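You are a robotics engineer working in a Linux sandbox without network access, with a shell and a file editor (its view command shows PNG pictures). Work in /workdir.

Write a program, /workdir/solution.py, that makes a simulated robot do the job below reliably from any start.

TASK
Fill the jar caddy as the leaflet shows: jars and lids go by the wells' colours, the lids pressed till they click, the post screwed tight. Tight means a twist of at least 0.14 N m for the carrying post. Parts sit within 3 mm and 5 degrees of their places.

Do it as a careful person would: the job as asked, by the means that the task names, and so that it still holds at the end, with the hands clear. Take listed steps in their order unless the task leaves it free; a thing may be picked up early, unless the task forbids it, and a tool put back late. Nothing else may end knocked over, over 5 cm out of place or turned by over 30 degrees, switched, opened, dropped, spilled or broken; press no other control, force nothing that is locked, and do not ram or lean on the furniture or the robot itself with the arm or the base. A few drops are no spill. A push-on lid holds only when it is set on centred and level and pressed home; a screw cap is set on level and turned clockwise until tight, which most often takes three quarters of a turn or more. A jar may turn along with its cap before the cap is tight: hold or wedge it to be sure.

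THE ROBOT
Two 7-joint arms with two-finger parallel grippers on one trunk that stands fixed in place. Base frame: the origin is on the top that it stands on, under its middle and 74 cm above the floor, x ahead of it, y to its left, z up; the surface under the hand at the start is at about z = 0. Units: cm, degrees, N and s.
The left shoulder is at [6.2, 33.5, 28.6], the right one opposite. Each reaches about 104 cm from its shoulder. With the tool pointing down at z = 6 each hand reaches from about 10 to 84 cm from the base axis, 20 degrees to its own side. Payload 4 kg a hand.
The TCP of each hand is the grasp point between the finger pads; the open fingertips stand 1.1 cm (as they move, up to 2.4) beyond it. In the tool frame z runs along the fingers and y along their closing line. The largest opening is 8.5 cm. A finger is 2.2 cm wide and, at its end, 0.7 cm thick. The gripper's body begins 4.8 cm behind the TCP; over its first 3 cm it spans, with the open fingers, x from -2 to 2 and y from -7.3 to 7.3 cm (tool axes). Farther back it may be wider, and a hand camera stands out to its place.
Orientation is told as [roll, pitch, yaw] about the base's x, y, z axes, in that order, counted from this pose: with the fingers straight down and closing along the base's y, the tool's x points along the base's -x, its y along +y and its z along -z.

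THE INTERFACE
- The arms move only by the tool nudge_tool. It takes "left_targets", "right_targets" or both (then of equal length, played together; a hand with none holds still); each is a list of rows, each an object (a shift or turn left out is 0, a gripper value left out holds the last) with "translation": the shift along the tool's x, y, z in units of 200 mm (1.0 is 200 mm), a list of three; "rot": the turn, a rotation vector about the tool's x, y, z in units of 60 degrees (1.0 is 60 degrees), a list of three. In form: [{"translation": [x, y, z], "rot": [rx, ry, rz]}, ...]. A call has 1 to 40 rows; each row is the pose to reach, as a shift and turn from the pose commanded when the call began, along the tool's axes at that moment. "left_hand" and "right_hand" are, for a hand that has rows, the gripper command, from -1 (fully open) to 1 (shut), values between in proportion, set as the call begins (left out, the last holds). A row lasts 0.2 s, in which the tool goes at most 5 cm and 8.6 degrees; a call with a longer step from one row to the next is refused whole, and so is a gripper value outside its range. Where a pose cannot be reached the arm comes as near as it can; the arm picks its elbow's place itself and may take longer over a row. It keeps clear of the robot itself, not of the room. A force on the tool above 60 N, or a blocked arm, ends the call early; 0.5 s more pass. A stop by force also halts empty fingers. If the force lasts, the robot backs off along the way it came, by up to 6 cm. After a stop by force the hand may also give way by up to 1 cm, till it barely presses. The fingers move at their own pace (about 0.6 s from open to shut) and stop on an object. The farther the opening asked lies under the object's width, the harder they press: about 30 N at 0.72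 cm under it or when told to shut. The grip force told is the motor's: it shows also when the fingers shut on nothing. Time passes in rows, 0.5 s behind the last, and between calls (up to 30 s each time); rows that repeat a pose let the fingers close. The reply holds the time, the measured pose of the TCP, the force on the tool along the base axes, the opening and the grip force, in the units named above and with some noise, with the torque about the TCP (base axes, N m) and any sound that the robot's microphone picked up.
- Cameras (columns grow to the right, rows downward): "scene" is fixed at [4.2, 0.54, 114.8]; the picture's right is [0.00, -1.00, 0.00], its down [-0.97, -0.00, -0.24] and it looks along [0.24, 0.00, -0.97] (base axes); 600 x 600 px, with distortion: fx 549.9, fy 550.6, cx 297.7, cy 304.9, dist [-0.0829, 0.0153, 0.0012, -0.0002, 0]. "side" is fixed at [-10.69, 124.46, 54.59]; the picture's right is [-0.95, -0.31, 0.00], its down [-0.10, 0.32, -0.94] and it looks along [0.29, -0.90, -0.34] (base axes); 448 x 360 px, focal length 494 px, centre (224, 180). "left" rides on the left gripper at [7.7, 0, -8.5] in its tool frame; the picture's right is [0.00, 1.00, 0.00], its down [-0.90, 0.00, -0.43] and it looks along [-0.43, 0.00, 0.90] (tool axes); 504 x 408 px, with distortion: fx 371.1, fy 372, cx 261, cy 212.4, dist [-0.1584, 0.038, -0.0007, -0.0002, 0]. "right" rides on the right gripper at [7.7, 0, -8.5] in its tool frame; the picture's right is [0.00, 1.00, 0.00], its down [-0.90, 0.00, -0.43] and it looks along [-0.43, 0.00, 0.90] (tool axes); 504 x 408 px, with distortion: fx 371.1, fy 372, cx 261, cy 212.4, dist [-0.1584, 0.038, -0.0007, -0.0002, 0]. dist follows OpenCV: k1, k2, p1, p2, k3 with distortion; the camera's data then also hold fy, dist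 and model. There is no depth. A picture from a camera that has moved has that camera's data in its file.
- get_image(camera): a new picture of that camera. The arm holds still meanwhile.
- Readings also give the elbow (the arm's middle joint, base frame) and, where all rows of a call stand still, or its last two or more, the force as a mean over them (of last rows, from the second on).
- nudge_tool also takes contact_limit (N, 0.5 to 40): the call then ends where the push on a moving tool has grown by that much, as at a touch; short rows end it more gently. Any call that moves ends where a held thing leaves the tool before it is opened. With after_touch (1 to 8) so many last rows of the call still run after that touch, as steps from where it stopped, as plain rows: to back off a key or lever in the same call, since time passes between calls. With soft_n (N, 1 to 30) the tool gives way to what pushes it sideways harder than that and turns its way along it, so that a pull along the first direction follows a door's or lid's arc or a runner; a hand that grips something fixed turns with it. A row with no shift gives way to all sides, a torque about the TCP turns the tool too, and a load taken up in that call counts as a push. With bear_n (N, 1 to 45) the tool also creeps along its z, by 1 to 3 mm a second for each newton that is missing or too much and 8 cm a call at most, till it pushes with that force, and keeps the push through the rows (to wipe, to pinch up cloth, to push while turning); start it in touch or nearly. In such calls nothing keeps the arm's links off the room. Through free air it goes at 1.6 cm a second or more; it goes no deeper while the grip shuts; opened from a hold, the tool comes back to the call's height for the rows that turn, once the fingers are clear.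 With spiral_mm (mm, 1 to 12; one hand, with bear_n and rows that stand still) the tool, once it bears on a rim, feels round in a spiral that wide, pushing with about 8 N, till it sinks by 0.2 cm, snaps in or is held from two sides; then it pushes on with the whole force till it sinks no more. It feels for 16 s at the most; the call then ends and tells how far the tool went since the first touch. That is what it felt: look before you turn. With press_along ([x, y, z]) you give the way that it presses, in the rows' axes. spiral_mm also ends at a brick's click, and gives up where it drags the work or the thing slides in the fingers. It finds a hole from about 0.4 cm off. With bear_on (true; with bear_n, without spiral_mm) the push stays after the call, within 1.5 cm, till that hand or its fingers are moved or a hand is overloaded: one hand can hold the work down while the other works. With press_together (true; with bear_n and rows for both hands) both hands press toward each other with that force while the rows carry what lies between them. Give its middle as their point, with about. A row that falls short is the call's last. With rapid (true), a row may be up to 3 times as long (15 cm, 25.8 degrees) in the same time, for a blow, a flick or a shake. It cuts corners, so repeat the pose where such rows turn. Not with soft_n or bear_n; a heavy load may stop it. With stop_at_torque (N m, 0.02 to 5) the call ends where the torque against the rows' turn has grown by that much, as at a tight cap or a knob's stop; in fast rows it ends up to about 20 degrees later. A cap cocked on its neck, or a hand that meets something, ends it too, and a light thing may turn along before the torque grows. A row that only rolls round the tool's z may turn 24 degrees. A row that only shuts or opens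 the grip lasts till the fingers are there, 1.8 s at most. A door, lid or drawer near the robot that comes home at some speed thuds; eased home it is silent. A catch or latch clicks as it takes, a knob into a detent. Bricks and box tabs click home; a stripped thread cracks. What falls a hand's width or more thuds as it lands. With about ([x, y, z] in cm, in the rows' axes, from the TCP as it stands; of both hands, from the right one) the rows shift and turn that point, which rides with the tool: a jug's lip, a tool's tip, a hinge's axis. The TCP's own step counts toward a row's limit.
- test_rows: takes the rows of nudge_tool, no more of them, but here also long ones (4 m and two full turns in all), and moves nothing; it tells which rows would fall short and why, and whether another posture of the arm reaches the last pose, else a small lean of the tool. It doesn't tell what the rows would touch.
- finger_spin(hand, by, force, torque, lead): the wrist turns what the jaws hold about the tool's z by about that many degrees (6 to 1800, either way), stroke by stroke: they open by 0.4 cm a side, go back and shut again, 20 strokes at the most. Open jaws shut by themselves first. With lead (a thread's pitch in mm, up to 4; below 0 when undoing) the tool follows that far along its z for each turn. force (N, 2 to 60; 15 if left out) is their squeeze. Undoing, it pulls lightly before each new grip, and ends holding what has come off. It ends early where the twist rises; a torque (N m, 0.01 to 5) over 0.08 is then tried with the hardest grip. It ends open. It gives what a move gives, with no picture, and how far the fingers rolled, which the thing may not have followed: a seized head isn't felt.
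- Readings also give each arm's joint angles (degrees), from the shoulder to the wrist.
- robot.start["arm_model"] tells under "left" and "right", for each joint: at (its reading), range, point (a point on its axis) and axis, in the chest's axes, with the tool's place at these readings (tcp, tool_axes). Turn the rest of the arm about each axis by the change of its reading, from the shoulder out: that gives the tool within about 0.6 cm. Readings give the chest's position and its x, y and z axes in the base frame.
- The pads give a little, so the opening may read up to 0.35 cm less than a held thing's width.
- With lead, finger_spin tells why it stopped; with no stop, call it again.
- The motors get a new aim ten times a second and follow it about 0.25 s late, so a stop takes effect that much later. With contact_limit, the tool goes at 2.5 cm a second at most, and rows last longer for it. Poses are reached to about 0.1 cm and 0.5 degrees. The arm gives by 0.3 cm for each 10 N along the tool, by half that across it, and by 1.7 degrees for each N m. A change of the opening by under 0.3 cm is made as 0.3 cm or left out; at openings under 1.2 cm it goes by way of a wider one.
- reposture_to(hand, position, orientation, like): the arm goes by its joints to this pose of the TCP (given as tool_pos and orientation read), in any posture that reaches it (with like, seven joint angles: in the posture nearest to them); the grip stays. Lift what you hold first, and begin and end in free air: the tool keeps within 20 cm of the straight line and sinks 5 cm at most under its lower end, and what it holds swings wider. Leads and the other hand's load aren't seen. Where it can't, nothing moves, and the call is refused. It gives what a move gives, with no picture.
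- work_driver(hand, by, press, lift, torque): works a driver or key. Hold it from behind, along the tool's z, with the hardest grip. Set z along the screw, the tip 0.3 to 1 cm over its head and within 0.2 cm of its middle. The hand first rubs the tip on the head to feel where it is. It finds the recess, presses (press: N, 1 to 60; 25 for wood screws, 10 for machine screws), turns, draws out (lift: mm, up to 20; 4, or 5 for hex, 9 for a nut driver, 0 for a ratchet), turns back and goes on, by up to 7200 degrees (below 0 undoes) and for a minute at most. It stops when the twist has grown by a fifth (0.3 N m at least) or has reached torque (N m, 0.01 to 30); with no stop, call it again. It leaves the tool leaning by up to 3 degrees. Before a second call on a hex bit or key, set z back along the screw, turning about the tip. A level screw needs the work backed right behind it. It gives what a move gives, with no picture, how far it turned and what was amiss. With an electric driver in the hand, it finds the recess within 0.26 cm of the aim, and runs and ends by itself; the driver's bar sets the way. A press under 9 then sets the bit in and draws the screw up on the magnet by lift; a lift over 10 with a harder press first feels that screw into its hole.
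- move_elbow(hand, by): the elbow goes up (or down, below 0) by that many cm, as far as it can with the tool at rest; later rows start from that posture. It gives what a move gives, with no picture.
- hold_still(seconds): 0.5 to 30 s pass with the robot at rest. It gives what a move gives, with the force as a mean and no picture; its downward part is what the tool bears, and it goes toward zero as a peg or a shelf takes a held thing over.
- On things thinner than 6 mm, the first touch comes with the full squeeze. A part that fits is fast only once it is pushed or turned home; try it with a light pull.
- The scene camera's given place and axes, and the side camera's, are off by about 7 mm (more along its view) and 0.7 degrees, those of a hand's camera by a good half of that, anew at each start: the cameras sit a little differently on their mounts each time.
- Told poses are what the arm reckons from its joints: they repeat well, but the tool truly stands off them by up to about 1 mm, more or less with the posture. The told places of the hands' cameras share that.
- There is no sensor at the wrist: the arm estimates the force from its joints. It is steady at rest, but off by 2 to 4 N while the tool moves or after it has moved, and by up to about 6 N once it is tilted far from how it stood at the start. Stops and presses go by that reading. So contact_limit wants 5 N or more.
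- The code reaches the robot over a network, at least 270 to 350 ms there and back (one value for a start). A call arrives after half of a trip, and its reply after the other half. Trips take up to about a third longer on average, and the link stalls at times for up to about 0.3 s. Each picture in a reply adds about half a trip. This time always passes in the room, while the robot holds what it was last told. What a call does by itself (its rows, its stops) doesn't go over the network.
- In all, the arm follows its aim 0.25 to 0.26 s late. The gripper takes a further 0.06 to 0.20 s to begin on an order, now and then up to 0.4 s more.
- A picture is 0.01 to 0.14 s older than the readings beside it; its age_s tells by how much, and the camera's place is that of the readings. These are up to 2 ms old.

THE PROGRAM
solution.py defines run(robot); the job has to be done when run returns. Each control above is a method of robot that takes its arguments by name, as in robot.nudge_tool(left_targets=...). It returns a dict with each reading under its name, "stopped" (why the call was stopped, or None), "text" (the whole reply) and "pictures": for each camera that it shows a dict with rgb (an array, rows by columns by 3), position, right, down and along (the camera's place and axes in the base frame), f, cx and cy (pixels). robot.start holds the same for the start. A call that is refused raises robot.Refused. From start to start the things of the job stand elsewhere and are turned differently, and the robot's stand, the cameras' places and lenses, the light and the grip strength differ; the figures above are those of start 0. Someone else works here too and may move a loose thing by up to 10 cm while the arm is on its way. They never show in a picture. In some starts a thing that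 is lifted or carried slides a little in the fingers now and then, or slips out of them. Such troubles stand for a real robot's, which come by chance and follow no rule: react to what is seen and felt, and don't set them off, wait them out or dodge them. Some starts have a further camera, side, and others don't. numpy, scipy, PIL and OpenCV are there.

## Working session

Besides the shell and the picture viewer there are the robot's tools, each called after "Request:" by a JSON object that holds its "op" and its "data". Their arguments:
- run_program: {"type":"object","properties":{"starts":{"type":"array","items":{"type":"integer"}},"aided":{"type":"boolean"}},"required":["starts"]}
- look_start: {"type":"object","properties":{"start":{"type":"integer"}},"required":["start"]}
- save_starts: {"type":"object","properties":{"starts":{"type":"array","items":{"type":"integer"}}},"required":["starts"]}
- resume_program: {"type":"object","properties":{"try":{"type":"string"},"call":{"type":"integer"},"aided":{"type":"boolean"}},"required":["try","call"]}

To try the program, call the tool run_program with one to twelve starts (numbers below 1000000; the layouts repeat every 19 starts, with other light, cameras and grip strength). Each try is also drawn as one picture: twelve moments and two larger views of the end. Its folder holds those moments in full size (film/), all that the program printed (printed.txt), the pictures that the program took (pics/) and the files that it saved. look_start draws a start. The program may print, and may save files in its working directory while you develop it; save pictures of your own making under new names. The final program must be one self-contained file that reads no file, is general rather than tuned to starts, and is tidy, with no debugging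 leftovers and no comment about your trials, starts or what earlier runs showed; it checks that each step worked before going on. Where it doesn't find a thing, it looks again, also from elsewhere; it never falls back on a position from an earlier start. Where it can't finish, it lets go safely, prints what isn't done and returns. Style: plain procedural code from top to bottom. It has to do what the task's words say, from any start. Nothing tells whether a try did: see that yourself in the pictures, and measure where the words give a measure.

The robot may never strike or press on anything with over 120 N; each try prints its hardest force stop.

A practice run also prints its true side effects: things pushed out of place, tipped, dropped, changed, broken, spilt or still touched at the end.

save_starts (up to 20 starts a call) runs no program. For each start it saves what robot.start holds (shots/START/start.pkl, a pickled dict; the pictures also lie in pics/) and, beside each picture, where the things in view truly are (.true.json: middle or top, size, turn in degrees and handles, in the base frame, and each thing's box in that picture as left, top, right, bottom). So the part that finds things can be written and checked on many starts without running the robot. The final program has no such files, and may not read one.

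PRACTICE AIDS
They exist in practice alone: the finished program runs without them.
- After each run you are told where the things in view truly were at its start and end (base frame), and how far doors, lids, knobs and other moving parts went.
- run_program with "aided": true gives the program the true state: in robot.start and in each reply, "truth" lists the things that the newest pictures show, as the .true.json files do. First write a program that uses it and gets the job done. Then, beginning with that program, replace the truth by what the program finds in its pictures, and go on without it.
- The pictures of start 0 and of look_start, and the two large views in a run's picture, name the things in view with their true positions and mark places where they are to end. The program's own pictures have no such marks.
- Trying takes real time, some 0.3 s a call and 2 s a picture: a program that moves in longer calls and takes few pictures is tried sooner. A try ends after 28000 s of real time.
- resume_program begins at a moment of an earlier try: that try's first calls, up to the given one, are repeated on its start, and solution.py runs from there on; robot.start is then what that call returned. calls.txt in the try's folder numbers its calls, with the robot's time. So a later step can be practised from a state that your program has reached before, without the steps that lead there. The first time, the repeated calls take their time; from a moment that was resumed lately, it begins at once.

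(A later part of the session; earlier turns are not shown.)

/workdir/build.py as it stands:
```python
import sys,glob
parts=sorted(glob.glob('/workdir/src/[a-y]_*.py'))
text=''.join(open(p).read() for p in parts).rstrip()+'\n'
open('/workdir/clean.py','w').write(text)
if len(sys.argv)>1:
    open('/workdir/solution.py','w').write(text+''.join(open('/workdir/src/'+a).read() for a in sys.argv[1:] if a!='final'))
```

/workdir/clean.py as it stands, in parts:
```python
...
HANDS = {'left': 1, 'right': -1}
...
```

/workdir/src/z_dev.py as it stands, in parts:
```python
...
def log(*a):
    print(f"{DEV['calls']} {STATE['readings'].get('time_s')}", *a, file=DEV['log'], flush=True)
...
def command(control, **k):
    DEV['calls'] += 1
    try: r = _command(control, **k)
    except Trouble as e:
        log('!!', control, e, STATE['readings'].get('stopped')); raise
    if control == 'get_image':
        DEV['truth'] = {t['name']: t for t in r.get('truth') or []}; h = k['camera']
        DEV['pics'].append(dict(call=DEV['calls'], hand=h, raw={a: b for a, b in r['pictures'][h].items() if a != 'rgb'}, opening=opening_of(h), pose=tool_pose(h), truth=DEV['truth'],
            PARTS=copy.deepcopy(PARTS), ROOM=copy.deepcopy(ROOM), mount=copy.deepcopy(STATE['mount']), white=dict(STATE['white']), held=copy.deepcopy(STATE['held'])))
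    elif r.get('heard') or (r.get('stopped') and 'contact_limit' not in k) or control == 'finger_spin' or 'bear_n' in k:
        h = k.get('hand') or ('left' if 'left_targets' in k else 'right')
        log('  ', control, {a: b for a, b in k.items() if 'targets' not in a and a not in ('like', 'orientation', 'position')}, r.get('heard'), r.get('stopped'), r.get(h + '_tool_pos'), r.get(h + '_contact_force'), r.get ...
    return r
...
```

Request:
{"op": "run_program", "data": {"starts": [66,68,69,70,71,72,73,74,75,76]}}

```text
start 66: the program ran to its end; ended at 1239 s after 485 calls; force stops 0; side effects: none; picture: runs/033_start66/film.png
truly, at the start (base frame, cm): jar caddy middle [33.8, -13.5, 2.3], turned 96.0 degrees; caper jar middle [39.7, 29.2, 3.8], turned -69.0 degrees; pistachio jar middle [46.0, 20.4, 3.8], turned -118.0 degrees; lemon zest jar middle [17.0, 27.1, 2.1], turned 96.0 degrees; chilli jar middle [38.5, 10.9, 3.8], turned -121.0 degrees; garlic jar middle [10.0, 18.0, 3.0], turned 154.0 degrees; pepper jar middle [47.6, 5.0, 3.8], turned -129.0 degrees; salt jar middle [36.7, 19.0, 3.8], turned 52.0 degrees; cumin jar middle [17.3, 11.9, 2.1], turned 96.0 degrees; teal lid middle [36.1, -53.3, 1.6], turned -28.0 degrees; green lid middle [24.9, -49.0, 1.6], turned -5.0 degrees; yellow lid middle [46.0, -42.2, 1.6], turned 90.0 degrees; red lid middle [19.5, -35.5, 0.8], turned 132.0 degrees; purple lid middle [45.7, -32.0, 1.6], turned 89.0 degrees; black lid middle [37.0, -33.7, 1.6], turned 90.0 degrees; blue lid middle [28.0, -42.2, 1.6], turned 90.0 degrees
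truly, at the end (base frame, cm): jar caddy middle [33.8, -13.5, 2.3], turned 96.0 degrees; caper jar middle [30.8, -23.5, 4.3], turned -129.0 degrees; pistachio jar middle [30.1, -17.1, 4.3], turned -58.0 degrees; lemon zest jar middle [29.4, -10.7, 4.3], turned 87.0 degrees; chilli jar middle [28.7, -4.4, 4.3], turned -151.0 degrees; garlic jar middle [39.0, -22.6, 4.3], turned -55.0 degrees; pepper jar middle [38.2, -16.2, 4.3], turned -145.0 degrees; salt jar middle [37.6, -9.8, 4.3], turned -24.0 degrees; cumin jar middle [36.9, -3.5, 4.3], turned -136.0 degrees; teal lid middle [30.8, -23.5, 7.1], turned 32.0 degrees; green lid middle [30.1, -17.1, 7.1], turned 100.0 degrees; yellow lid middle [29.4, -10.7, 7.1], turned 152.0 degrees; red lid middle [28.7, -4.4, 7.1], turned -138.0 degrees; purple lid middle [39.0, -22.6, 7.1], turned 119.0 degrees; black lid middle [38.2, -16.2, 7.1], turned 120.0 degrees; blue lid middle [37.6, -9.8, 7.1], turned 179.0 degrees
The caddy is filled.

start 68: the program ran to its end; ended at 1080 s after 410 calls; force stops 0; side effects: none; picture: runs/033_start68/film.png
truly, at the start (base frame, cm): jar caddy middle [38.9, 7.6, 2.3], turned 69.0 degrees; caper jar middle [34.5, 49.4, 3.8], turned 42.0 degrees; pistachio jar middle [48.9, 39.6, 3.8], turned -171.0 degrees; lemon zest jar middle [23.7, 49.8, 3.8], turned -2.0 degrees; chilli jar middle [39.6, 29.4, 3.8], turned -168.0 degrees; garlic jar middle [23.9, 41.4, 3.8], turned -71.0 degrees; pepper jar middle [46.8, 31.0, 3.8], turned 6.0 degrees; salt jar middle [42.4, 39.7, 3.8], turned -150.0 degrees; cumin jar middle [19.2, 29.3, 3.0], turned -162.0 degrees; teal lid middle [39.1, -34.5, 1.6], turned -119.0 degrees; green lid middle [24.8, -35.1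, 1.5], turned 135.0 degrees; yellow lid middle [49.4, -24.0, 1.6], turned 20.0 degrees; red lid middle [21.9, -9.2, 1.2], turned -106.0 degrees; purple lid middle [46.4, -16.5, 1.6], turned 75.0 degrees; black lid middle [32.1, -13.0, 1.6], turned -40.0 degrees; blue lid middle [11.8, -21.4, 0.8], turned -69.0 degrees
truly, at the end (base frame, cm): jar caddy middle [38.9, 7.6, 2.3], turned 69.0 degrees; caper jar middle [31.7, 0.1, 4.3], turned -47.0 degrees; pistachio jar middle [34.0, 6.0, 4.3], turned 114.0 degrees; lemon zest jar middle [36.3, 12.0, 4.3], turned -137.0 degrees; chilli jar middle [38.6, 18.0, 4.3], turned 132.0 degrees; garlic jar middle [39.3, -2.9, 4.3], turned -39.0 degrees; pepper jar middle [41.7, 3.1, 4.3], turned -9.0 degrees; salt jar middle [43.9, 9.1, 4.3], turned -166.0 degrees; cumin jar middle [46.2, 15.0, 4.3], turned -73.0 degrees; teal lid middle [31.7, 0.1, 7.1], turned -45.0 degrees; green lid middle [34.0, 6.0, 7.1], turned 140.0 degrees; yellow lid middle [36.3, 12.0, 7.1], turned 20.0 degrees; red lid middle [38.6, 18.0, 7.1], turned -141.0 degrees; purple lid middle [39.3, -2.9, 7.1], turned 76.0 degrees; black lid middle [41.7, 3.1, 7.1], turned -25.0 degrees; blue lid middle [43.9, 9.1, 7.1], turned 50.0 degrees
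The caddy is filled.

start 69: the program ran to its end; ended at 1262 s after 472 calls; force stops 1, the hardest at 60 N; side effects: none; picture: runs/033_start69/film.png
truly, at the start (base frame, cm): jar caddy middle [32.2, 9.0, 2.3], turned -9.0 degrees; caper jar middle [29.0, 51.2, 3.8], turned 10.0 degrees; pistachio jar middle [40.7, 41.3, 3.8], turned -2.0 degrees; lemon zest jar middle [8.3, 43.4, 3.0], turned 69.0 degrees; chilli jar middle [32.0, 33.7, 3.8], turned -90.0 degrees; garlic jar middle [23.0, 42.2, 3.8], turned -90.0 degrees; pepper jar middle [42.7, 23.2, 2.1], turned -174.0 degrees; salt jar middle [29.3, 42.8, 3.8], turned -89.0 degrees; cumin jar middle [20.3, 32.8, 3.8], turned 131.0 degrees; teal lid middle [32.2, -26.1, 1.6], turned 92.0 degrees; green lid middle [16.9, -28.6, 1.3], turned 12.0 degrees; yellow lid middle [40.9, -17.3, 1.6], turned 92.0 degrees; red lid middle [21.2, -5.4, 1.6], turned 172.0 degrees; purple lid middle [43.2, -9.4, 1.6], turned 23.0 degrees; black lid middle [31.6, -9.1, 1.6], turned 92.0 degrees; blue lid middle [22.9, -17.9, 1.6], turned 92.0 degrees
truly, at the end (base frame, cm): jar caddy middle [32.2, 9.0, 2.3], turned -9.0 degrees; caper jar middle [23.4, 14.6, 4.3], turned -94.0 degrees; pistachio jar middle [29.7, 13.6, 4.3], turned -47.0 degrees; lemon zest jar middle [36.1, 12.5, 4.3], turned -21.0 degrees; chilli jar middle [42.5, 11.5, 4.3], turned -180.0 degrees; garlic jar middle [22.1, 6.6, 4.3], turned -133.0 degrees; pepper jar middle [28.4, 5.6, 4.3], turned -93.0 degrees; salt jar middle [34.7, 4.5, 4.3], turned -120.0 degrees; cumin jar middle [41.1, 3.4, 4.3], turned 160.0 degrees; teal lid middle [23.4, 14.6, 7.1], turned -103.0 degrees; green lid middle [29.7, 13.6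, 7.1], turned -63.0 degrees; yellow lid middle [36.1, 12.5, 7.1], turned 57.0 degrees; red lid middle [42.5, 11.5, 7.1], turned -142.0 degrees; purple lid middle [22.1, 6.6, 7.1], turned 68.0 degrees; black lid middle [28.4, 5.6, 7.1], turned 110.0 degrees; blue lid middle [34.7, 4.5, 7.1], turned -173.0 degrees
the fingers didn't get hold of the yellow lid
The caddy is filled.

start 70: the program ran to its end; ended at 1265 s after 497 calls; force stops 0; side effects: none; picture: runs/033_start70/film.png
truly, at the start (base frame, cm): jar caddy middle [36.4, -7.1, 2.3], turned -89.0 degrees; caper jar middle [41.8, 31.4, 3.8], turned -131.0 degrees; pistachio jar middle [47.0, 24.4, 3.8], turned 67.0 degrees; lemon zest jar middle [26.8, 34.9, 3.8], turned 57.0 degrees; chilli jar middle [35.1, 12.0, 3.8], turned 56.0 degrees; garlic jar middle [17.7, 26.5, 2.1], turned -85.0 degrees; pepper jar middle [47.4, 16.2, 3.8], turned -173.0 degrees; salt jar middle [38.9, 24.3, 3.8], turned 117.0 degrees; cumin jar middle [18.5, 11.4, 3.0], turned -97.0 degrees; teal lid middle [39.0, -40.3, 1.6], turned 51.0 degrees; green lid middle [21.2, -44.7, 1.2], turned 9.0 degrees; yellow lid middle [46.0, -37.2, 1.6], turned 90.0 degrees; red lid middle [18.8, -31.2, 0.8], turned 93.0 degrees; purple lid middle [47.6, -26.4, 1.6], turned 37.0 degrees; black lid middle [35.8, -25.0, 1.6], turned 81.0 degrees; blue lid middle [28.0, -37.2, 1.6], turned 90.0 degrees
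truly, at the end (base frame, cm): jar caddy middle [36.4, -7.1, 2.3], turned -89.0 degrees; caper jar middle [40.5, 2.6, 4.3], turned -161.0 degrees; pistachio jar middle [40.5, -3.8, 4.3], turned 37.0 degrees; lemon zest jar middle [40.6, -10.2, 4.3], turned -18.0 degrees; chilli jar middle [40.7, -16.6, 4.3], turned 38.0 degrees; garlic jar middle [32.2, 2.5, 4.3], turned -152.0 degrees; pepper jar middle [32.2, -4.0, 4.3], turned -172.0 degrees; salt jar middle [32.4, -10.3, 4.3], turned 117.0 degrees; cumin jar middle [32.5, -16.7, 4.3], turned -124.0 degrees; teal lid middle [40.5, 2.6, 7.1], turned 110.0 degrees; green lid middle [40.5, -3.8, 7.1], turned 133.0 degrees; yellow lid middle [40.6, -10.2, 7.1], turned 121.0 degrees; red lid middle [40.7, -16.6, 7.1], turned 159.0 degrees; purple lid middle [32.2, 2.5, 7.1], turned 83.0 degrees; black lid middle [32.2, -4.0, 7.1], turned 80.0 degrees; blue lid middle [32.4, -10.3, 7.1], turned 120.0 degrees
the fingers didn't get hold of the red jar
The caddy is filled.

start 71: the program ran to its end; ended at 1109 s after 424 calls; force stops 0; side effects: none; picture: runs/033_start71/film.png
truly, at the start (base frame, cm): jar caddy middle [35.8, 12.2, 2.3], turned -97.0 degrees; caper jar middle [36.6, 50.7, 3.8], turned -96.0 degrees; pistachio jar middle [44.6, 38.7, 3.8], turned 104.0 degrees; lemon zest jar middle [28.8, 55.7, 3.8], turned 59.0 degrees; chilli jar middle [34.6, 37.5, 3.8], turned 169.0 degrees; garlic jar middle [26.7, 43.2, 3.8], turned -96.0 degrees; pepper jar middle [44.7, 30.5, 3.8], turned 100.0 degrees; salt jar middle [43.1, 47.4, 3.8], turned 4.0 degrees; cumin jar middle [26.3, 31.4, 3.8], turned -133.0 degrees; teal lid middle [40.2, -29.3, 1.6], turned 160.0 degrees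; green lid middle [22.0, -26.8, 1.6], turned 72.0 degrees; yellow lid middle [42.0, -15.9, 1.6], turned -99.0 degrees; red lid middle [26.0, -9.3, 1.6], turned 91.0 degrees; purple lid middle [44.0, -9.1, 1.6], turned 91.0 degrees; black lid middle [35.0, -9.2, 1.6], turned 91.0 degrees; blue lid middle [26.1, -17.8, 1.6], turned 91.0 degrees
truly, at the end (base frame, cm): jar caddy middle [35.8, 12.2, 2.3], turned -97.0 degrees; caper jar middle [41.1, 21.2, 4.3], turned -141.0 degrees; pistachio jar middle [40.3, 14.9, 4.3], turned 74.0 degrees; lemon zest jar middle [39.6, 8.5, 4.3], turned -14.0 degrees; chilli jar middle [38.8, 2.2, 4.3], turned 94.0 degrees; garlic jar middle [32.9, 22.4, 4.3], turned 173.0 degrees; pepper jar middle [32.2, 16.0, 4.3], turned 85.0 degrees; salt jar middle [31.4, 9.7, 4.3], turned -43.0 degrees; cumin jar middle [30.6, 3.3, 4.3], turned -74.0 degrees; teal lid middle [41.1, 21.2, 7.1], turned -155.0 degrees; green lid middle [40.3, 14.9, 7.1], turned 117.0 degrees; yellow lid middle [39.6, 8.5, 7.1], turned -85.0 degrees; red lid middle [38.8, 2.2, 7.1], turned 106.0 degrees; purple lid middle [32.9, 22.4, 7.1], turned 136.0 degrees; black lid middle [32.2, 16.0, 7.1], turned 115.0 degrees; blue lid middle [31.4, 9.7, 7.1], turned 165.0 degrees
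The caddy is filled.

start 72: the program ran to its end; ended at 1220 s after 466 calls; force stops 0; side effects: none; picture: runs/033_start72/film.png
truly, at the start (base frame, cm): jar caddy middle [39.8, -11.1, 2.3], turned -89.0 degrees; caper jar middle [37.6, 22.3, 3.8], turned -61.0 degrees; pistachio jar middle [42.1, 15.1, 3.8], turned -86.0 degrees; lemon zest jar middle [25.7, 17.8, 3.8], turned 150.0 degrees; chilli jar middle [37.0, 8.7, 3.8], turned -90.0 degrees; garlic jar middle [10.7, 6.7, 3.0], turned 116.0 degrees; pepper jar middle [43.7, 7.0, 3.8], turned 61.0 degrees; salt jar middle [34.3, 14.5, 3.8], turned 167.0 degrees; cumin jar middle [17.0, 7.2, 2.1], turned 89.0 degrees; teal lid middle [38.7, -48.7, 1.6], turned -42.0 degrees; green lid middle [22.1, -47.1, 1.6], turned -84.0 degrees; yellow lid middle [47.1, -38.7, 1.6], turned -14.0 degrees; red lid middle [22.0, -29.5, 1.6], turned 22.0 degrees; purple lid middle [46.8, -31.4, 1.6], turned -68.0 degrees; black lid middle [35.1, -32.3, 1.6], turned 85.0 degrees; blue lid middle [14.7, -41.5, 0.8], turned 138.0 degrees
truly, at the end (base frame, cm): jar caddy middle [39.8, -11.1, 2.3], turned -89.0 degrees; caper jar middle [43.7, -1.4, 4.3], turned -92.0 degrees; pistachio jar middle [43.8, -7.8, 4.3], turned -132.0 degrees; lemon zest jar middle [44.0, -14.2, 4.3], turned -107.0 degrees; chilli jar middle [44.2, -20.6, 4.3], turned 30.0 degrees; garlic jar middle [35.5, -1.6, 4.3], turned -19.0 degrees; pepper jar middle [35.7, -8.0, 4.3], turned 62.0 degrees; salt jar middle [35.8, -14.4, 4.3], turned 93.0 degrees; cumin jar middle [36.0, -20.8, 4.3], turned -61.0 degrees; teal lid middle [43.7, -1.4, 7.1], turned 18.0 degrees; green lid middle [43.8, -7.8, 7.1],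 turned -9.0 degrees; yellow lid middle [44.0, -14.2, 7.1], turned -14.0 degrees; red lid middle [44.2, -20.6, 7.1], turned 51.0 degrees; purple lid middle [35.5, -1.6, 7.1], turned -23.0 degrees; black lid middle [35.7, -8.0, 7.1], turned 101.0 degrees; blue lid middle [35.8, -14.4, 7.1], turned -118.0 degrees
The caddy is filled.

start 73: the program ran to its end; ended at 1196 s after 441 calls; force stops 0; side effects: none; picture: runs/033_start73/film.png
truly, at the start (base frame, cm): jar caddy middle [36.4, -13.2, 2.3], turned -86.0 degrees; caper jar middle [34.1, 24.6, 3.8], turned 148.0 degrees; pistachio jar middle [46.9, 21.7, 3.8], turned 149.0 degrees; lemon zest jar middle [14.2, 25.0, 3.0], turned 57.0 degrees; chilli jar middle [35.9, 6.9, 3.8], turned -61.0 degrees; garlic jar middle [27.9, 18.0, 3.8], turned -88.0 degrees; pepper jar middle [47.6, 14.6, 3.8], turned 87.0 degrees; salt jar middle [36.0, 17.3, 3.8], turned -31.0 degrees; cumin jar middle [24.4, 11.6, 3.8], turned -151.0 degrees; teal lid middle [35.7, -51.1, 1.6], turned 90.0 degrees; green lid middle [7.6, -50.8, 0.8], turned 59.0 degrees; yellow lid middle [44.6, -42.5, 1.6], turned 90.0 degrees; red lid middle [20.3, -30.8, 1.3], turned 33.0 degrees; purple lid middle [44.3, -35.1, 1.6], turned 9.0 degrees; black lid middle [35.6, -34.1, 1.6], turned 90.0 degrees; blue lid middle [22.7, -41.8, 1.6], turned 58.0 degrees
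truly, at the end (base frame, cm): jar caddy middle [36.4, -13.2, 2.3], turned -86.0 degrees; caper jar middle [39.8, -3.2, 4.3], turned 119.0 degrees; pistachio jar middle [40.4, -9.6, 4.3], turned 150.0 degrees; lemon zest jar middle [40.7, -16.1, 4.3], turned -155.0 degrees; chilli jar middle [41.3, -22.4, 4.3], turned -61.0 degrees; garlic jar middle [31.7, -3.9, 4.3], turned -120.0 degrees; pepper jar middle [32.1, -10.2, 4.3], turned 71.0 degrees; salt jar middle [32.6, -16.7, 4.3], turned -14.0 degrees; cumin jar middle [33.1, -23.1, 4.3], turned 149.0 degrees; teal lid middle [39.8, -3.2, 7.1], turned 165.0 degrees; green lid middle [40.4, -9.6, 7.1], turned 60.0 degrees; yellow lid middle [40.7, -16.1, 7.1], turned 124.0 degrees; red lid middle [41.3, -22.4, 7.1], turned -7.0 degrees; purple lid middle [31.7, -3.9, 7.1], turned 67.0 degrees; black lid middle [32.1, -10.2, 7.1], turned 76.0 degrees; blue lid middle [32.6, -16.7, 7.1], turned 13.0 degrees
The caddy is filled.

start 74: the program ran to its end; ended at 1268 s after 482 calls; force stops 0; side effects: none; picture: runs/033_start74/film.png
truly, at the start (base frame, cm): jar caddy middle [38.9, 7.9, 2.3], turned -87.0 degrees; caper jar middle [41.1, 47.0, 3.8], turned 51.0 degrees; pistachio jar middle [43.7, 38.7, 3.8], turned 1.0 degrees; lemon zest jar middle [26.2, 50.2, 3.8], turned 161.0 degrees; chilli jar middle [37.3, 30.4, 3.8], turned 41.0 degrees; garlic jar middle [24.9, 39.1, 3.8], turned -148.0 degrees; pepper jar middle [45.1, 28.4, 3.8], turned -94.0 degrees; salt jar middle [36.7, 37.5, 3.8], turned -94.0 degrees; cumin jar middle [19.7, 27.7, 3.4], turned 156.0 degrees; teal lid middle [35.5, -31.3, 1.6], turned -147.0 degrees; green lid middle [28.0, -30.7, 1.6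], turned 90.0 degrees; yellow lid middle [44.4, -22.5, 1.6], turned 45.0 degrees; red lid middle [16.5, -10.4, 0.8], turned -32.0 degrees; purple lid middle [43.0, -14.1, 1.6], turned -171.0 degrees; black lid middle [33.2, -13.5, 1.6], turned -126.0 degrees; blue lid middle [18.1, -24.1, 0.8], turned -43.0 degrees
truly, at the end (base frame, cm): jar caddy middle [38.9, 7.9, 2.3], turned -87.0 degrees; caper jar middle [42.5, 17.7, 4.3], turned 6.0 degrees; pistachio jar middle [42.9, 11.3, 4.3], turned -60.0 degrees; lemon zest jar middle [43.3, 4.9, 4.3], turned 59.0 degrees; chilli jar middle [43.6, -1.5, 4.3], turned -4.0 degrees; garlic jar middle [34.3, 17.3, 4.3], turned 111.0 degrees; pepper jar middle [34.7, 10.9, 4.3], turned -124.0 degrees; salt jar middle [35.1, 4.6, 4.3], turned 82.0 degrees; cumin jar middle [35.4, -1.9, 4.3], turned -168.0 degrees; teal lid middle [42.5, 17.7, 7.1], turned -117.0 degrees; green lid middle [42.9, 11.3, 7.1], turned 105.0 degrees; yellow lid middle [43.3, 4.9, 7.1], turned 61.0 degrees; red lid middle [43.6, -1.5, 7.1], turned -3.0 degrees; purple lid middle [34.3, 17.3, 7.1], turned -143.0 degrees; black lid middle [34.7, 10.9, 7.1], turned -95.0 degrees; blue lid middle [35.1, 4.6, 7.1], turned 47.0 degrees
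the purple jar slipped out
The caddy is filled.

start 75: the program ran to its end; ended at 1172 s after 441 calls; force stops 0; side effects: none; picture: runs/033_start75/film.png
truly, at the start (base frame, cm): jar caddy middle [34.4, 10.8, 2.3], turned -8.0 degrees; caper jar middle [32.5, 50.4, 3.8], turned 80.0 degrees; pistachio jar middle [47.2, 38.0, 3.8], turned -93.0 degrees; lemon zest jar middle [16.5, 44.9, 3.0], turned 48.0 degrees; chilli jar middle [34.6, 30.6, 3.8], turned 92.0 degrees; garlic jar middle [22.6, 35.7, 3.8], turned 80.0 degrees; pepper jar middle [43.8, 28.8, 3.8], turned -92.0 degrees; salt jar middle [37.7, 36.8, 3.8], turned -32.0 degrees; cumin jar middle [25.8, 29.5, 3.8], turned -92.0 degrees; teal lid middle [36.7, -30.9, 1.6], turned 90.0 degrees; green lid middle [28.0, -30.7, 1.6], turned 90.0 degrees; yellow lid middle [46.0, -22.2, 1.6], turned 90.0 degrees; red lid middle [16.4, -11.6, 0.8], turned -44.0 degrees; purple lid middle [45.0, -10.2, 1.6], turned -152.0 degrees; black lid middle [32.2, -12.1, 1.6], turned 1.0 degrees; blue lid middle [8.3, -24.6, 0.8], turned 175.0 degrees
truly, at the end (base frame, cm): jar caddy middle [34.5, 10.8, 2.3], turned -8.0 degrees; caper jar middle [25.6, 16.2, 4.3], turned -10.0 degrees; pistachio jar middle [31.9, 15.2, 4.3], turned -123.0 degrees; lemon zest jar middle [38.3, 14.3, 4.3], turned -1.0 degrees; chilli jar middle [44.6, 13.4, 4.3], turned 32.0 degrees; garlic jar middle [24.4, 8.2, 4.3], turned 66.0 degrees; pepper jar middle [30.8, 7.2, 4.3], turned -135.0 degrees; salt jar middle [37.1, 6.3, 4.3], turned -73.0 degrees; cumin jar middle [43.4, 5.4, 4.3], turned -46.0 degrees; teal lid middle [25.6, 16.2, 7.1], turned 60.0 degrees; green lid middle [31.9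, 15.2, 7.1], turned -165.0 degrees; yellow lid middle [38.3, 14.3, 7.1], turned 120.0 degrees; red lid middle [44.6, 13.4, 7.1], turned 16.0 degrees; purple lid middle [24.4, 8.2, 7.1], turned -107.0 degrees; black lid middle [30.8, 7.2, 7.1], turned 18.0 degrees; blue lid middle [37.1, 6.3, 7.1], turned 25.0 degrees
The caddy is filled.

start 76: the program ran to its end; ended at 1446 s after 551 calls; force stops 0; side effects: none; picture: runs/033_start76/film.png
truly, at the start (base frame, cm): jar caddy middle [34.9, -2.3, 2.3], turned -14.0 degrees; caper jar middle [40.4, 33.8, 3.8], turned 103.0 degrees; pistachio jar middle [43.2, 27.6, 3.8], turned -102.0 degrees; lemon zest jar middle [26.2, 46.5, 2.1], turned -8.0 degrees; chilli jar middle [34.7, 19.0, 3.8], turned -171.0 degrees; garlic jar middle [17.0, 27.5, 3.0], turned 83.0 degrees; pepper jar middle [46.2, 16.8, 3.8], turned -90.0 degrees; salt jar middle [37.0, 27.2, 3.8], turned -90.0 degrees; cumin jar middle [28.0, 18.7, 3.8], turned -90.0 degrees; teal lid middle [40.1, -44.1, 1.6], turned -22.0 degrees; green lid middle [28.0, -35.3, 1.6], turned -71.0 degrees; yellow lid middle [47.3, -33.0, 1.6], turned -115.0 degrees; red lid middle [28.0, -23.7, 1.6], turned 90.0 degrees; purple lid middle [43.6, -21.7, 1.6], turned 108.0 degrees; black lid middle [37.0, -23.7, 1.6], turned 90.0 degrees; blue lid middle [15.9, -30.3, 0.8], turned -5.0 degrees
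truly, at the end (base frame, cm): jar caddy middle [34.9, -2.3, 2.3], turned -14.0 degrees; caper jar middle [26.5, 4.0, 4.3], turned 58.0 degrees; pistachio jar middle [32.7, 2.5, 4.3], turned -102.0 degrees; lemon zest jar middle [39.0, 1.0, 4.3], turned -175.0 degrees; chilli jar middle [45.2, -0.6, 4.3], turned -156.0 degrees; garlic jar middle [24.5, -4.0, 4.3], turned -106.0 degrees; pepper jar middle [30.8, -5.5, 4.3], turned -120.0 degrees; salt jar middle [37.1, -7.0, 4.3], turned -135.0 degrees; cumin jar middle [43.3, -8.5, 4.3], turned -90.0 degrees; teal lid middle [26.5, 4.0, 7.1], turned 45.0 degrees; green lid middle [32.7, 2.5, 7.1], turned 4.0 degrees; yellow lid middle [39.0, 1.0, 7.1], turned -9.0 degrees; red lid middle [45.2, -0.6, 7.1], turned 105.0 degrees; purple lid middle [24.5, -4.0, 7.1], turned 153.0 degrees; black lid middle [30.8, -5.5, 7.1], turned 120.0 degrees; blue lid middle [37.1, -7.0, 7.1], turned -96.0 degrees
the fingers didn't get hold of the yellow jar
the purple jar slipped out
The caddy is filled.
```

```bash
cd /workdir && cat ends.py && export OMP_NUM_THREADS=1 && python ends.py '033_*'; ls runs/033_start69; grep -n -i "stop\|force" runs/033_start69/calls.txt | head
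```

```text
import sys,glob,cv2,numpy as np,json
ims=[]
for r in sorted(x for a in sys.argv[1:] for x in glob.glob(f'runs/{a}')):
    ps=[p for p in sorted(glob.glob(r+'/pics/*.png')) if 'left' in p or 'right' in p]
    im=cv2.imread(ps[-2]); im=cv2.resize(im,(420,340)); cv2.putText(im,r[5:],(5,20),0,.7,(0,0,255),2); ims.append(im)
while len(ims)%3: ims.append(0*ims[0])
cv2.imwrite('v/a.png',np.vstack([np.hstack(ims[i:i+3]) for i in range(0,len(ims),3)]))
calls.txt
film
film.png
pics
printed.txt
solution.py
```

View /workdir/v/a.png

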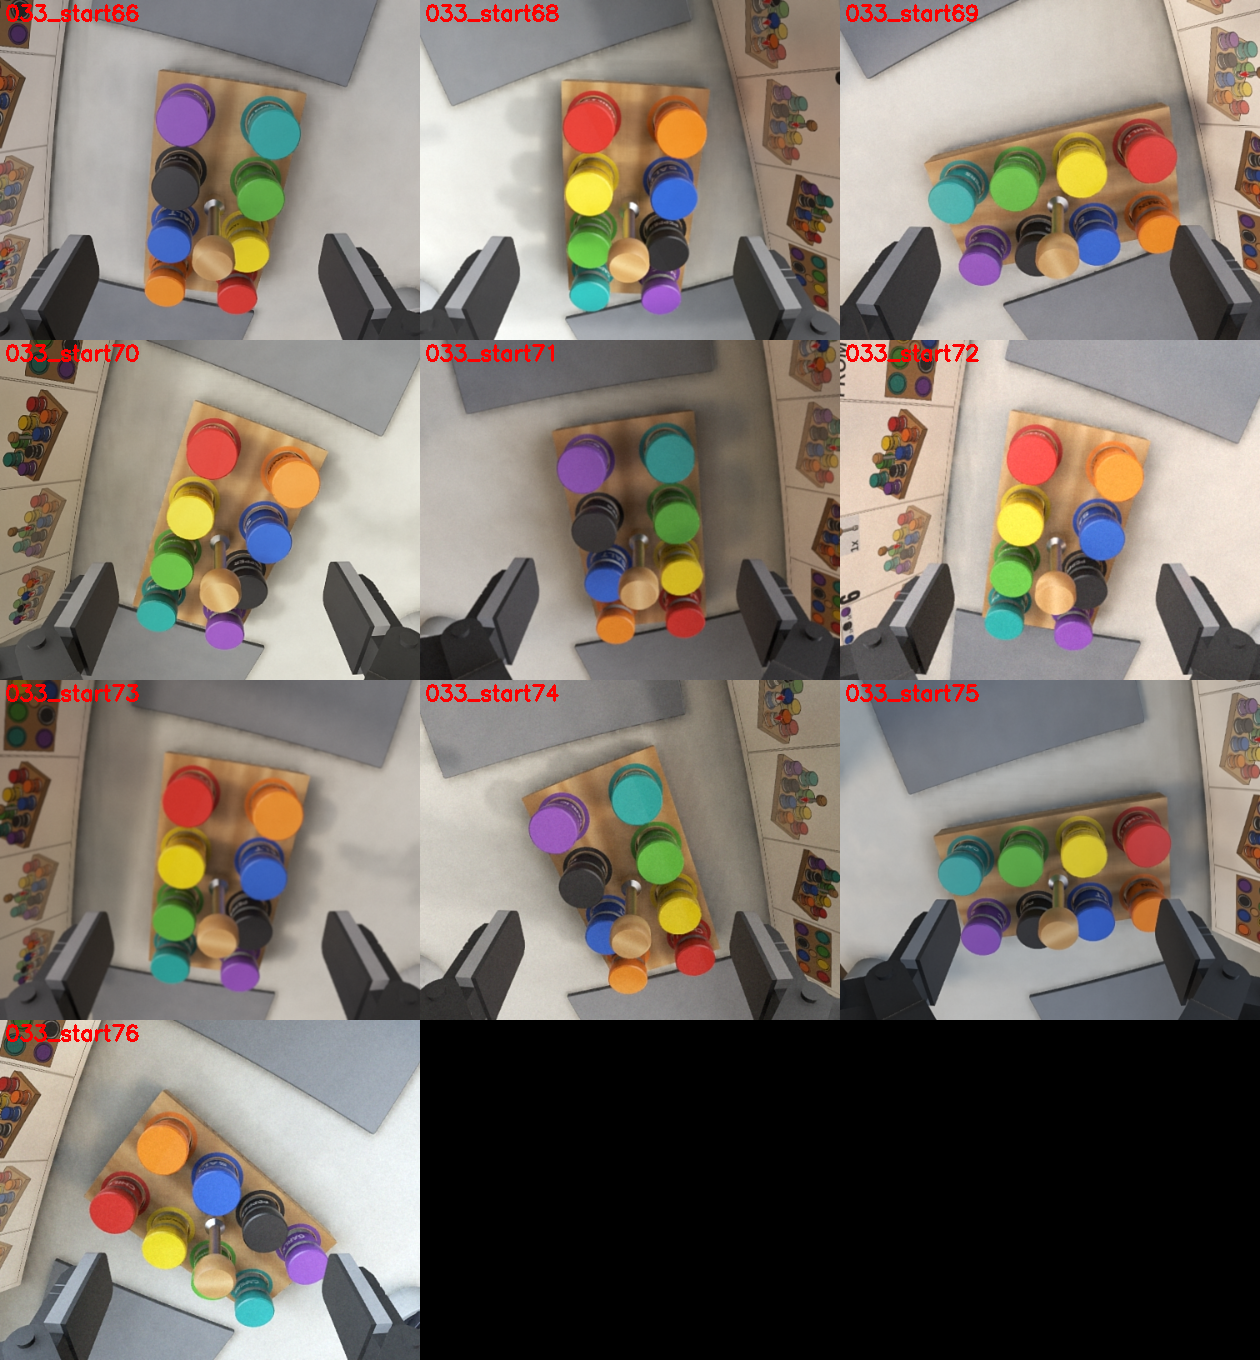

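```bash
cd /workdir && cat runs/033_start69/printed.txt; ls runs/033_start69/pics | grep png | tr '\n' ' '; echo; sed -n 205,330p runs/033_start69/calls.txt | awk '{printf "%s:%s:%s ", $1,$2,substr($4,1,3)} END{print ""}'; cat g.py
```

```text
the fingers didn't get hold of the yellow lid
The caddy is filled.
000_left.png 000_right.png 000_scene.png 000_side.png 006_left.png 009_left.png 011_left.png 014_left.png 016_left.png 019_left.png 021_left.png 024_left.png 028_right.png 031_right.png 033_right.png 036_right.png 038_right.png 041_right.png 043_right.png 046_right.png 049_right.png 052_right.png 054_right.png 057_right.png 061_left.png 064_left.png 066_left.png 069_left.png 073_left.png 081_left.png 090_left.png 105_left.png 113_left.png 121_left.png 129_left.png 137_left.png 145_left.png 153_left.png 161_left.png 169_left.png 177_left.png 184_left.png 192_left.png 200_left.png 208_left.png 215_left.png 223_left.png 231_left.png 238_left.png 241_left.png 243_left.png 246_left.png 254_left.png 268_left.png 278_left.png 281_left.png 289_left.png 304_left.png 311_left.png 326_left.png 333_left.png 349_right.png 357_right.png 371_right.png 379_right.png 393_right.png 400_right.png 415_right.png 422_right.png 438_left.png 440_left.png 442_left.png 447_right.png 454_right.png 461_right.png 469_right.png 476_right.png 483_right.png 520_left.png 522_left.png 524_left.png 
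205:548.9:nud 206:551.2:rep 207:551.5:get 208:552.1:tes 209:553.8:nud 210:557.2:nud 211:559.4:nud 212:561.1:nud 213:563.9:rep 214:564.3:get 215:566.3:nud 216:570.8:nud 217:572.6:nud 218:574.1:nud 219:576.1:nud 220:578.7:nud 221:581.2:nud 222:582.2:nud 223:583.2:nud 224:584.4:nud 225:585.8:nud 226:588.3:nud 227:593.3:rep 228:593.7:get 229:594.2:tes 230:595.9:nud 231:599.4:nud 232:601.4:nud 233:603.7:nud 234:605.5:nud 235:607.5:nud 236:608.9:rep 237:609.3:get 238:612.1:nud 239:614.4:rep 240:614.8:get 241:615.4:tes 242:617.2:nud 243:620.6:nud 244:622.6:nud 245:624.1:nud 246:627.8:rep 247:628.1:get 248:630.2:nud 249:634.5:nud 250:636.4:nud 251:637.8:nud 252:640.1:nud 253:642.5:nud 254:644.9:nud 255:645.9:nud 256:646.9:nud 257:648.0:nud 258:649.4:nud 259:651.9:nud 260:662.8:rep 261:663.1:get 262:663.7:tes 263:665.4:nud 264:668.9:nud 265:670.9:nud 266:672.6:nud 267:678.5:rep 268:678.8:get 269:681.0:nud 270:685.2:nud 271:687.0:nud 272:688.8:nud 273:691.0:nud 274:693.5:nud 275:696.0:nud 276:697.0:nud 277:698.1:nud 278:699.1:nud 279:700.4:nud 280:703.6:nud 281:711.1:rep 282:711.5:get 283:712.0:tes 284:713.7:nud 285:717.2:nud 286:719.2:nud 287:720.8:nud 288:728.8:rep 289:729.2:get 290:731.4:nud 291:735.4:nud 292:737.4:nud 293:738.9:nud 294:741.1:nud 295:743.6:nud 296:746.0:nud 297:747.0:nud 298:748.1:nud 299:749.1:nud 300:750.4:nud 301:757.3:rep 302:759.2:nud 303:763.4:rep 304:763.8:get 305:764.5:tes 306:766.1:nud 307:769.5:nud 308:771.5:nud 309:773.0:nud 310:777.7:rep 311:778.1:get 312:780.4:nud 313:784.9:nud 314:786.8:nud 315:788.2:nud 316:790.8:nud 317:793.9:nud 318:796.3:nud 319:797.4:nud 320:798.4:nud 321:799.6:nud 322:800.8:nud 323:803.5:nud 324:807.7:rep 325:808.0:get 326:808.7:tes 327:810.3:nud 328:813.7:nud 329:815.7:nud 330:817.1:nud 
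import sys,glob,cv2,numpy as np
cols=int(sys.argv[1]); ims=[]
for a in sys.argv[2:]:
    r,c=a.split(':'); r=r.replace('_','_start')
    gs=[int(l.split()[0]) for l in open(f'runs/{r}/calls.txt') if 'get_image' in l]
    ps=[p for p in sorted(glob.glob(f'runs/{r}/pics/*.png'),key=lambda p:int(p.split('/')[-1].split('_')[0])) if '/000_' not in p]
    assert len(ps)==len(gs),(len(ps),len(gs))
    im=cv2.resize(cv2.imread(ps[gs.index(int(c))]),(420,340)); cv2.putText(im,a,(5,20),0,.7,(0,0,255),2); ims.append(im)
while len(ims)%cols: ims.append(0*ims[0])
cv2.imwrite('v/a.png',np.vstack([np.hstack(ims[i:i+cols]) for i in range(0,len(ims),cols)]))
```

View /workdir/runs/033_start69/film.png

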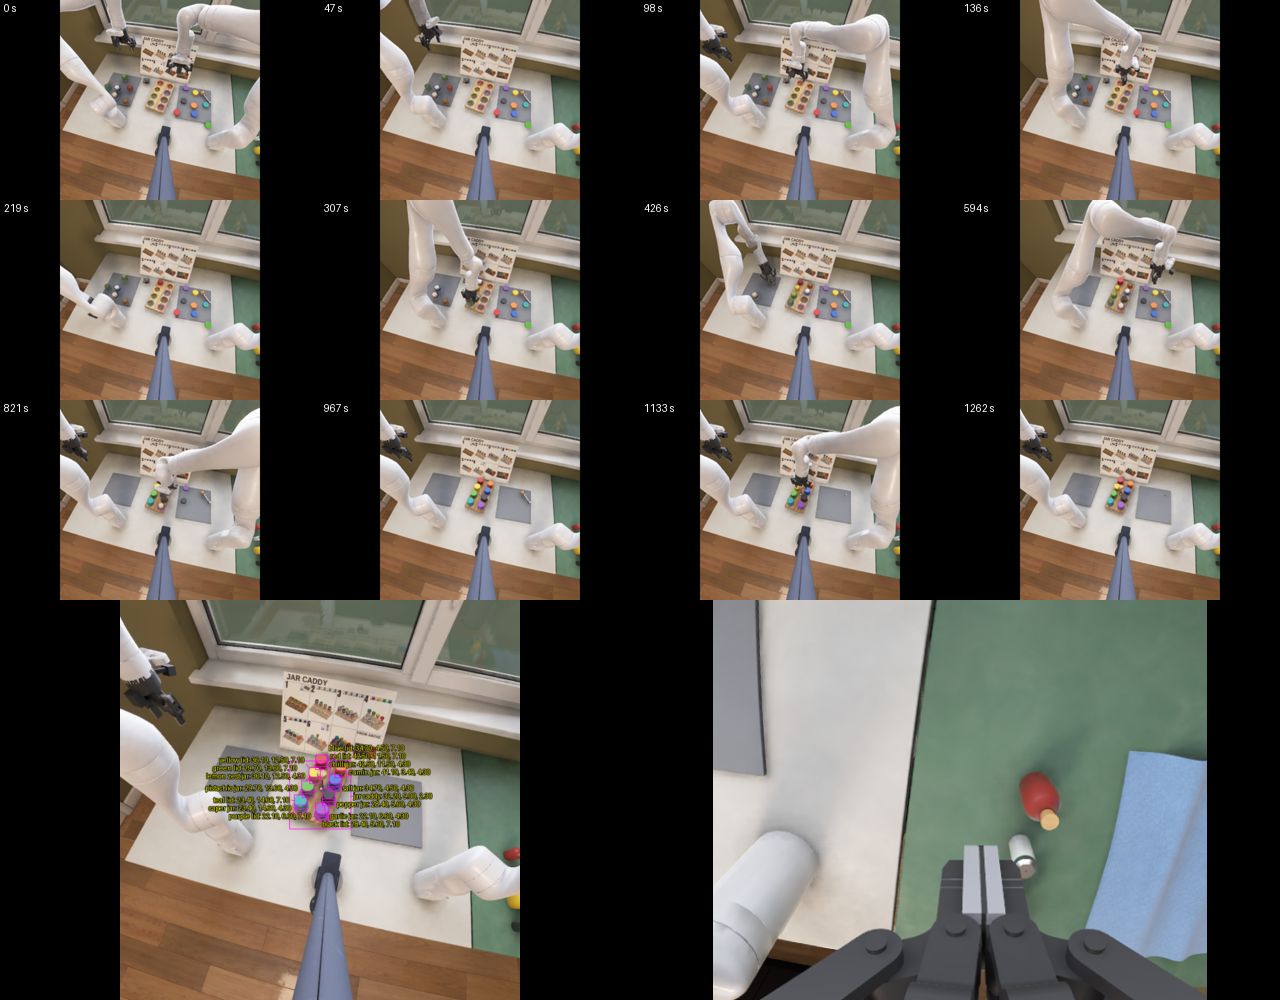

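```bash
cd /workdir && awk '{d=$2-p; p=$2; k=substr($4,1,3); if(k=="get") printf "\n%s get: ", $1; else printf "%s%.1f ", (k=="nud"?"":k), d} END{print ""}' runs/033_start69/calls.txt | tail -n +24; grep -l "force stops [1-9]" -r runs/*/printed.txt 2>/dev/null | head
```

```text
50 get: rep3.4 
52 get: 29.3 rep3.4 
55 get: tes0.7 1.4 3.5 2.0 1.5 rep3.6 
62 get: 2.4 5.8 2.0 1.8 2.4 rep6.4 
69 get: tes0.6 1.7 3.4 2.0 1.7 tes0.8 1.8 tes0.3 2.9 tes0.3 2.4 
81 get: 3.1 5.9 1.8 2.0 2.1 rep3.6 
88 get: tes0.6 1.4 3.4 2.1 2.2 rep3.5 
95 get: 3.1 5.8 1.8 1.8 2.2 rep4.9 
102 get: tes0.7 1.4 3.5 2.1 1.6 rep4.9 
109 get: 2.3 5.7 1.9 1.9 2.2 rep2.7 
116 get: tes0.6 1.5 3.5 2.0 1.7 rep3.4 
123 get: 2.4 5.5 1.9 2.4 2.3 rep3.5 
130 get: tes0.6 2.2 3.4 2.0 1.6 rep3.9 
137 get: 2.6 5.8 1.9 2.4 4.0 rep2.4 
144 get: tes0.6 2.2 3.5 2.1 1.5 rep6.7 
151 get: 2.1 4.1 2.0 1.9 2.8 rep6.8 
158 get: tes0.7 1.8 3.6 2.0 1.4 rep9.7 
165 get: 2.0 3.1 2.2 2.0 2.4 rep2.7 
172 get: tes0.7 1.4 3.4 2.0 2.3 rep3.4 
179 get: 3.0 5.8 2.0 1.6 2.3 rep6.5 
186 get: tes0.6 1.5 3.4 2.2 1.5 rep4.5 
193 get: 2.2 5.7 1.8 1.8 2.0 rep7.4 
200 get: rep11.3 
202 get: rep6.2 
204 get: 8.3 rep2.3 
207 get: tes0.6 1.7 3.4 2.2 1.7 rep2.8 
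214 get: 2.0 4.5 1.8 1.5 2.0 2.6 2.5 1.0 1.0 1.2 1.4 2.5 rep5.0 
228 get: tes0.5 1.7 3.5 2.0 2.3 1.8 2.0 rep1.4 
237 get: 2.8 rep2.3 
240 get: tes0.6 1.8 3.4 2.0 1.5 rep3.7 
247 get: 2.1 4.3 1.9 1.4 2.3 2.4 2.4 1.0 1.0 1.1 1.4 2.5 rep10.9 
261 get: tes0.6 1.7 3.5 2.0 1.7 rep5.9 
268 get: 2.2 4.2 1.8 1.8 2.2 2.5 2.5 1.0 1.1 1.0 1.3 3.2 rep7.5 
282 get: tes0.5 1.7 3.5 2.0 1.6 rep8.0 
289 get: 2.2 4.0 2.0 1.5 2.2 2.5 2.4 1.0 1.1 1.0 1.3 rep6.9 1.9 rep4.2 
304 get: tes0.7 1.6 3.4 2.0 1.5 rep4.7 
311 get: 2.3 4.5 1.9 1.4 2.6 3.1 2.4 1.1 1.0 1.2 1.2 2.7 rep4.2 
325 get: tes0.7 1.6 3.4 2.0 1.4 rep4.2 
332 get: 2.2 4.2 1.9 1.8 2.3 3.0 2.4 1.0 1.0 1.2 1.3 2.6 rep2.1 
346 get: tes0.6 1.7 3.4 2.1 1.4 rep2.0 
353 get: 2.2 4.4 1.9 1.4 2.3 2.9 2.5 1.0 1.0 1.1 1.2 2.7 rep2.3 
367 get: tes0.5 1.7 3.4 2.1 1.6 rep2.7 
374 get: 2.1 4.3 2.0 1.5 2.2 3.0 2.5 1.1 0.9 1.1 1.2 rep5.9 2.3 rep5.0 
389 get: rep11.2 
391 get: rep6.1 
393 get: rep13.5 2.0 rep2.8 
397 get: tes0.6 1.7 3.4 2.1 1.2 rep5.3 
404 get: 2.1 4.2 2.1 1.9 2.0 rep11.4 
411 get: tes0.6 1.6 3.4 2.1 1.2 rep11.0 
418 get: 2.1 4.4 1.9 2.0 2.1 rep3.0 
425 get: tes0.5 1.3 3.4 2.1 1.7 rep2.5 
432 get: 2.5 4.6 fin8.1 3.7 fin8.5 3.2 fin8.4 3.3 fin8.4 3.3 fin8.4 3.2 fin8.4 3.2 fin8.3 3.3 fin8.4 3.2 fin8.4 3.4 fin8.5 3.2 fin8.4 3.2 fin16.5 2.0 1.2 2.1 3.3 1.1 1.6 rep5.1 rep5.0 
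466 get: rep11.3 
468 get: rep6.3 
470 get: rep10.7 
```

```bash
cd /workdir && python - <<'E'
s=open('src/z_dev.py').read()
if 'FORCE' not in s:
    s=s.replace("    if control == 'get_image':\n","    if 'force' in str(r.get('stopped')).lower() and 'contact_limit' not in k or max(np.linalg.norm(r.get(h + '_contact_force', 0)) for h in HANDS) > 50: log('FORCE', control, r.get('stopped'), r.get('left_contact_force'), r.get('right_contact_force'))\n    if control == 'get_image':\n",1)
    open('src/z_dev.py','w').write(s)
E
python build.py z_dev.py
```

```text
(no output)
```

Request:
{"op": "run_program", "data": {"starts": [69], "aided": true}}

```text
start 69: the program ran to its end; ended at 1294 s after 472 calls; force stops 0; side effects: none; picture: runs/034_start69/film.png
truly, at the start (base frame, cm): jar caddy middle [32.2, 9.0, 2.3], turned -9.0 degrees; caper jar middle [29.0, 51.2, 3.8], turned 10.0 degrees; pistachio jar middle [40.7, 41.3, 3.8], turned -2.0 degrees; lemon zest jar middle [8.3, 43.4, 3.0], turned 69.0 degrees; chilli jar middle [32.0, 33.7, 3.8], turned -90.0 degrees; garlic jar middle [23.0, 42.2, 3.8], turned -90.0 degrees; pepper jar middle [42.7, 23.2, 2.1], turned -174.0 degrees; salt jar middle [29.3, 42.8, 3.8], turned -89.0 degrees; cumin jar middle [20.3, 32.8, 3.8], turned 131.0 degrees; teal lid middle [32.2, -26.1, 1.6], turned 92.0 degrees; green lid middle [16.9, -28.6, 1.3], turned 12.0 degrees; yellow lid middle [40.9, -17.3, 1.6], turned 92.0 degrees; red lid middle [21.2, -5.4, 1.6], turned 172.0 degrees; purple lid middle [43.2, -9.4, 1.6], turned 23.0 degrees; black lid middle [31.6, -9.1, 1.6], turned 92.0 degrees; blue lid middle [22.9, -17.9, 1.6], turned 92.0 degrees
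truly, at the end (base frame, cm): jar caddy middle [32.2, 9.0, 2.3], turned -9.0 degrees; caper jar middle [23.4, 14.7, 4.3], turned -65.0 degrees; pistachio jar middle [29.8, 13.6, 4.3], turned -16.0 degrees; lemon zest jar middle [36.2, 12.5, 4.3], turned -156.0 degrees; chilli jar middle [42.4, 11.5, 4.3], turned 180.0 degrees; garlic jar middle [22.1, 6.7, 4.3], turned -133.0 degrees; pepper jar middle [28.4, 5.6, 4.3], turned -92.0 degrees; salt jar middle [34.7, 4.5, 4.3], turned -148.0 degrees; cumin jar middle [41.1, 3.5, 4.3], turned 85.0 degrees; teal lid middle [23.4, 14.7, 7.1], turned -102.0 degrees; green lid middle [29.8, 13.6, 7.1], turned -58.0 degrees; yellow lid middle [36.2, 12.5, 7.1], turned 101.0 degrees; red lid middle [42.4, 11.5, 7.1], turned -143.0 degrees; purple lid middle [22.1, 6.7, 7.1], turned 70.0 degrees; black lid middle [28.4, 5.6, 7.1], turned 107.0 degrees; blue lid middle [34.7, 4.5, 7.1], turned -178.0 degrees
the fingers didn't get hold of the yellow lid
The caddy is filled.
```

```bash
cd /workdir && grep -h "bear_n': 45" runs/*/log.txt | sed -E 's/^[0-9]+ [0-9.]+ +//; s/\[[^]]*\]//g' | sort | uniq -c | sort -rn | head; grep -h "bear_n': 45" runs/034_start69/log.txt | cut -c1-200; grep -H "FORCE\|above 60\|too high\|overload" runs/*/log.txt | cut -c1-220 | head -20; sed -n '/PLAN black jar/,/PLAN purple jar/p' runs/034_start69/log.txt | cut -c1-200
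```

```text
    117 nudge_tool {'bear_n': 45} snap None    
      1 nudge_tool {'bear_n': 45} None None    
219 595.2    nudge_tool {'bear_n': 45} snap None [42.53, 11.35, 10.34] [-10.7, 3.5, 46.9]  
255 669.6    nudge_tool {'bear_n': 45} snap None [36.06, 12.46, 10.32] [-10.0, 3.0, 45.1]  
276 716.9    nudge_tool {'bear_n': 45} snap None [29.83, 13.53, 10.32] [-6.4, 5.2, 45.9]  
297 768.1    nudge_tool {'bear_n': 45} snap None [23.58, 14.51, 10.3] [-4.5, 4.0, 46.5]  
319 818.9    nudge_tool {'bear_n': 45} snap None [41.13, 3.44, 10.18] [-10.6, -11.6, 44.9]  
340 863.2    nudge_tool {'bear_n': 45} snap None [34.84, 4.6, 10.16] [-7.4, -10.3, 45.2]  
361 902.5    nudge_tool {'bear_n': 45} snap None [28.52, 5.68, 10.18] [-7.0, -10.2, 44.0]  
382 942.3    nudge_tool {'bear_n': 45} snap None [22.23, 6.73, 10.15] [-4.7, -9.7, 43.7]  
139 381.6 PLAN black jar left 90 to [36.38 31.43  2.88] [0.71 0.71 0.  ] from [42.4  26.19  2.1 ] [ 0.11 -0.99  0.  ] room 1.6/6.4 2.6
142 391.3   track black jar 1.06 [ 0.01 -0.01  0.  ] err [ 0.03 -0.    0.  ] tilt 90/90
146 399.3   carry from [42.85 22.32  3.19]
149 407.5   held z 11.4 [0.07 0.   0.14] 0.3 w 4.16 err [ 0.1  -0.07 -0.09] tilt 90/90
151 414.7   feel -0.03 True [-0.6, 0.4, 0.9]
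153 418.5 PLAN black jar left 50 to [35.5  33.55  0.8 ] [0. 0. 1.] from [36.4  31.45  2.88] [0.71 0.71 0.  ] room 1.2/6.4 5.3
156 425.4   track black jar 1.03 [-0.16  0.18  0.  ] err [ 0.05 -0.05 -0.02] tilt 90/90
160 433.9   carry from [39.47 34.84  3.7 ]
163 445.0   held z 12.8 [ 0.46  0.   -0.41] 0.8 w 4.16 err [-0.01 -0.06  0.72] tilt 1/0
165 450.9   feel 0.73 True [-2.1, -1.5, 1.3]
167 455.0 PLAN black jar left 12 final from [35.46 33.52  0.8 ] [0. 0. 1.] room 7.5/6.4 1.3
170 460.4   track black jar 0.85 [-0.01  0.1   0.  ] err [0.06 0.02 0.  ] tilt 0/0
174 468.6   carry from [35.65 33.53  5.77]
177 473.7   held z 14.7 [-0.02  0.    0.09] 0.2 w 4.16 err [-0.02 -0.1   0.04] tilt 0/1
177 473.7   caddy 0.91 [-0.03 -0.06  0.03]
179 482.6   feel 0.04 True [0.0, -2.3, 0.7]
181 486.1 PLAN purple jar left -22 final from [23.1  42.27  0.8 ] [0. 0. 1.] room 7.1/6.4 1.2
```

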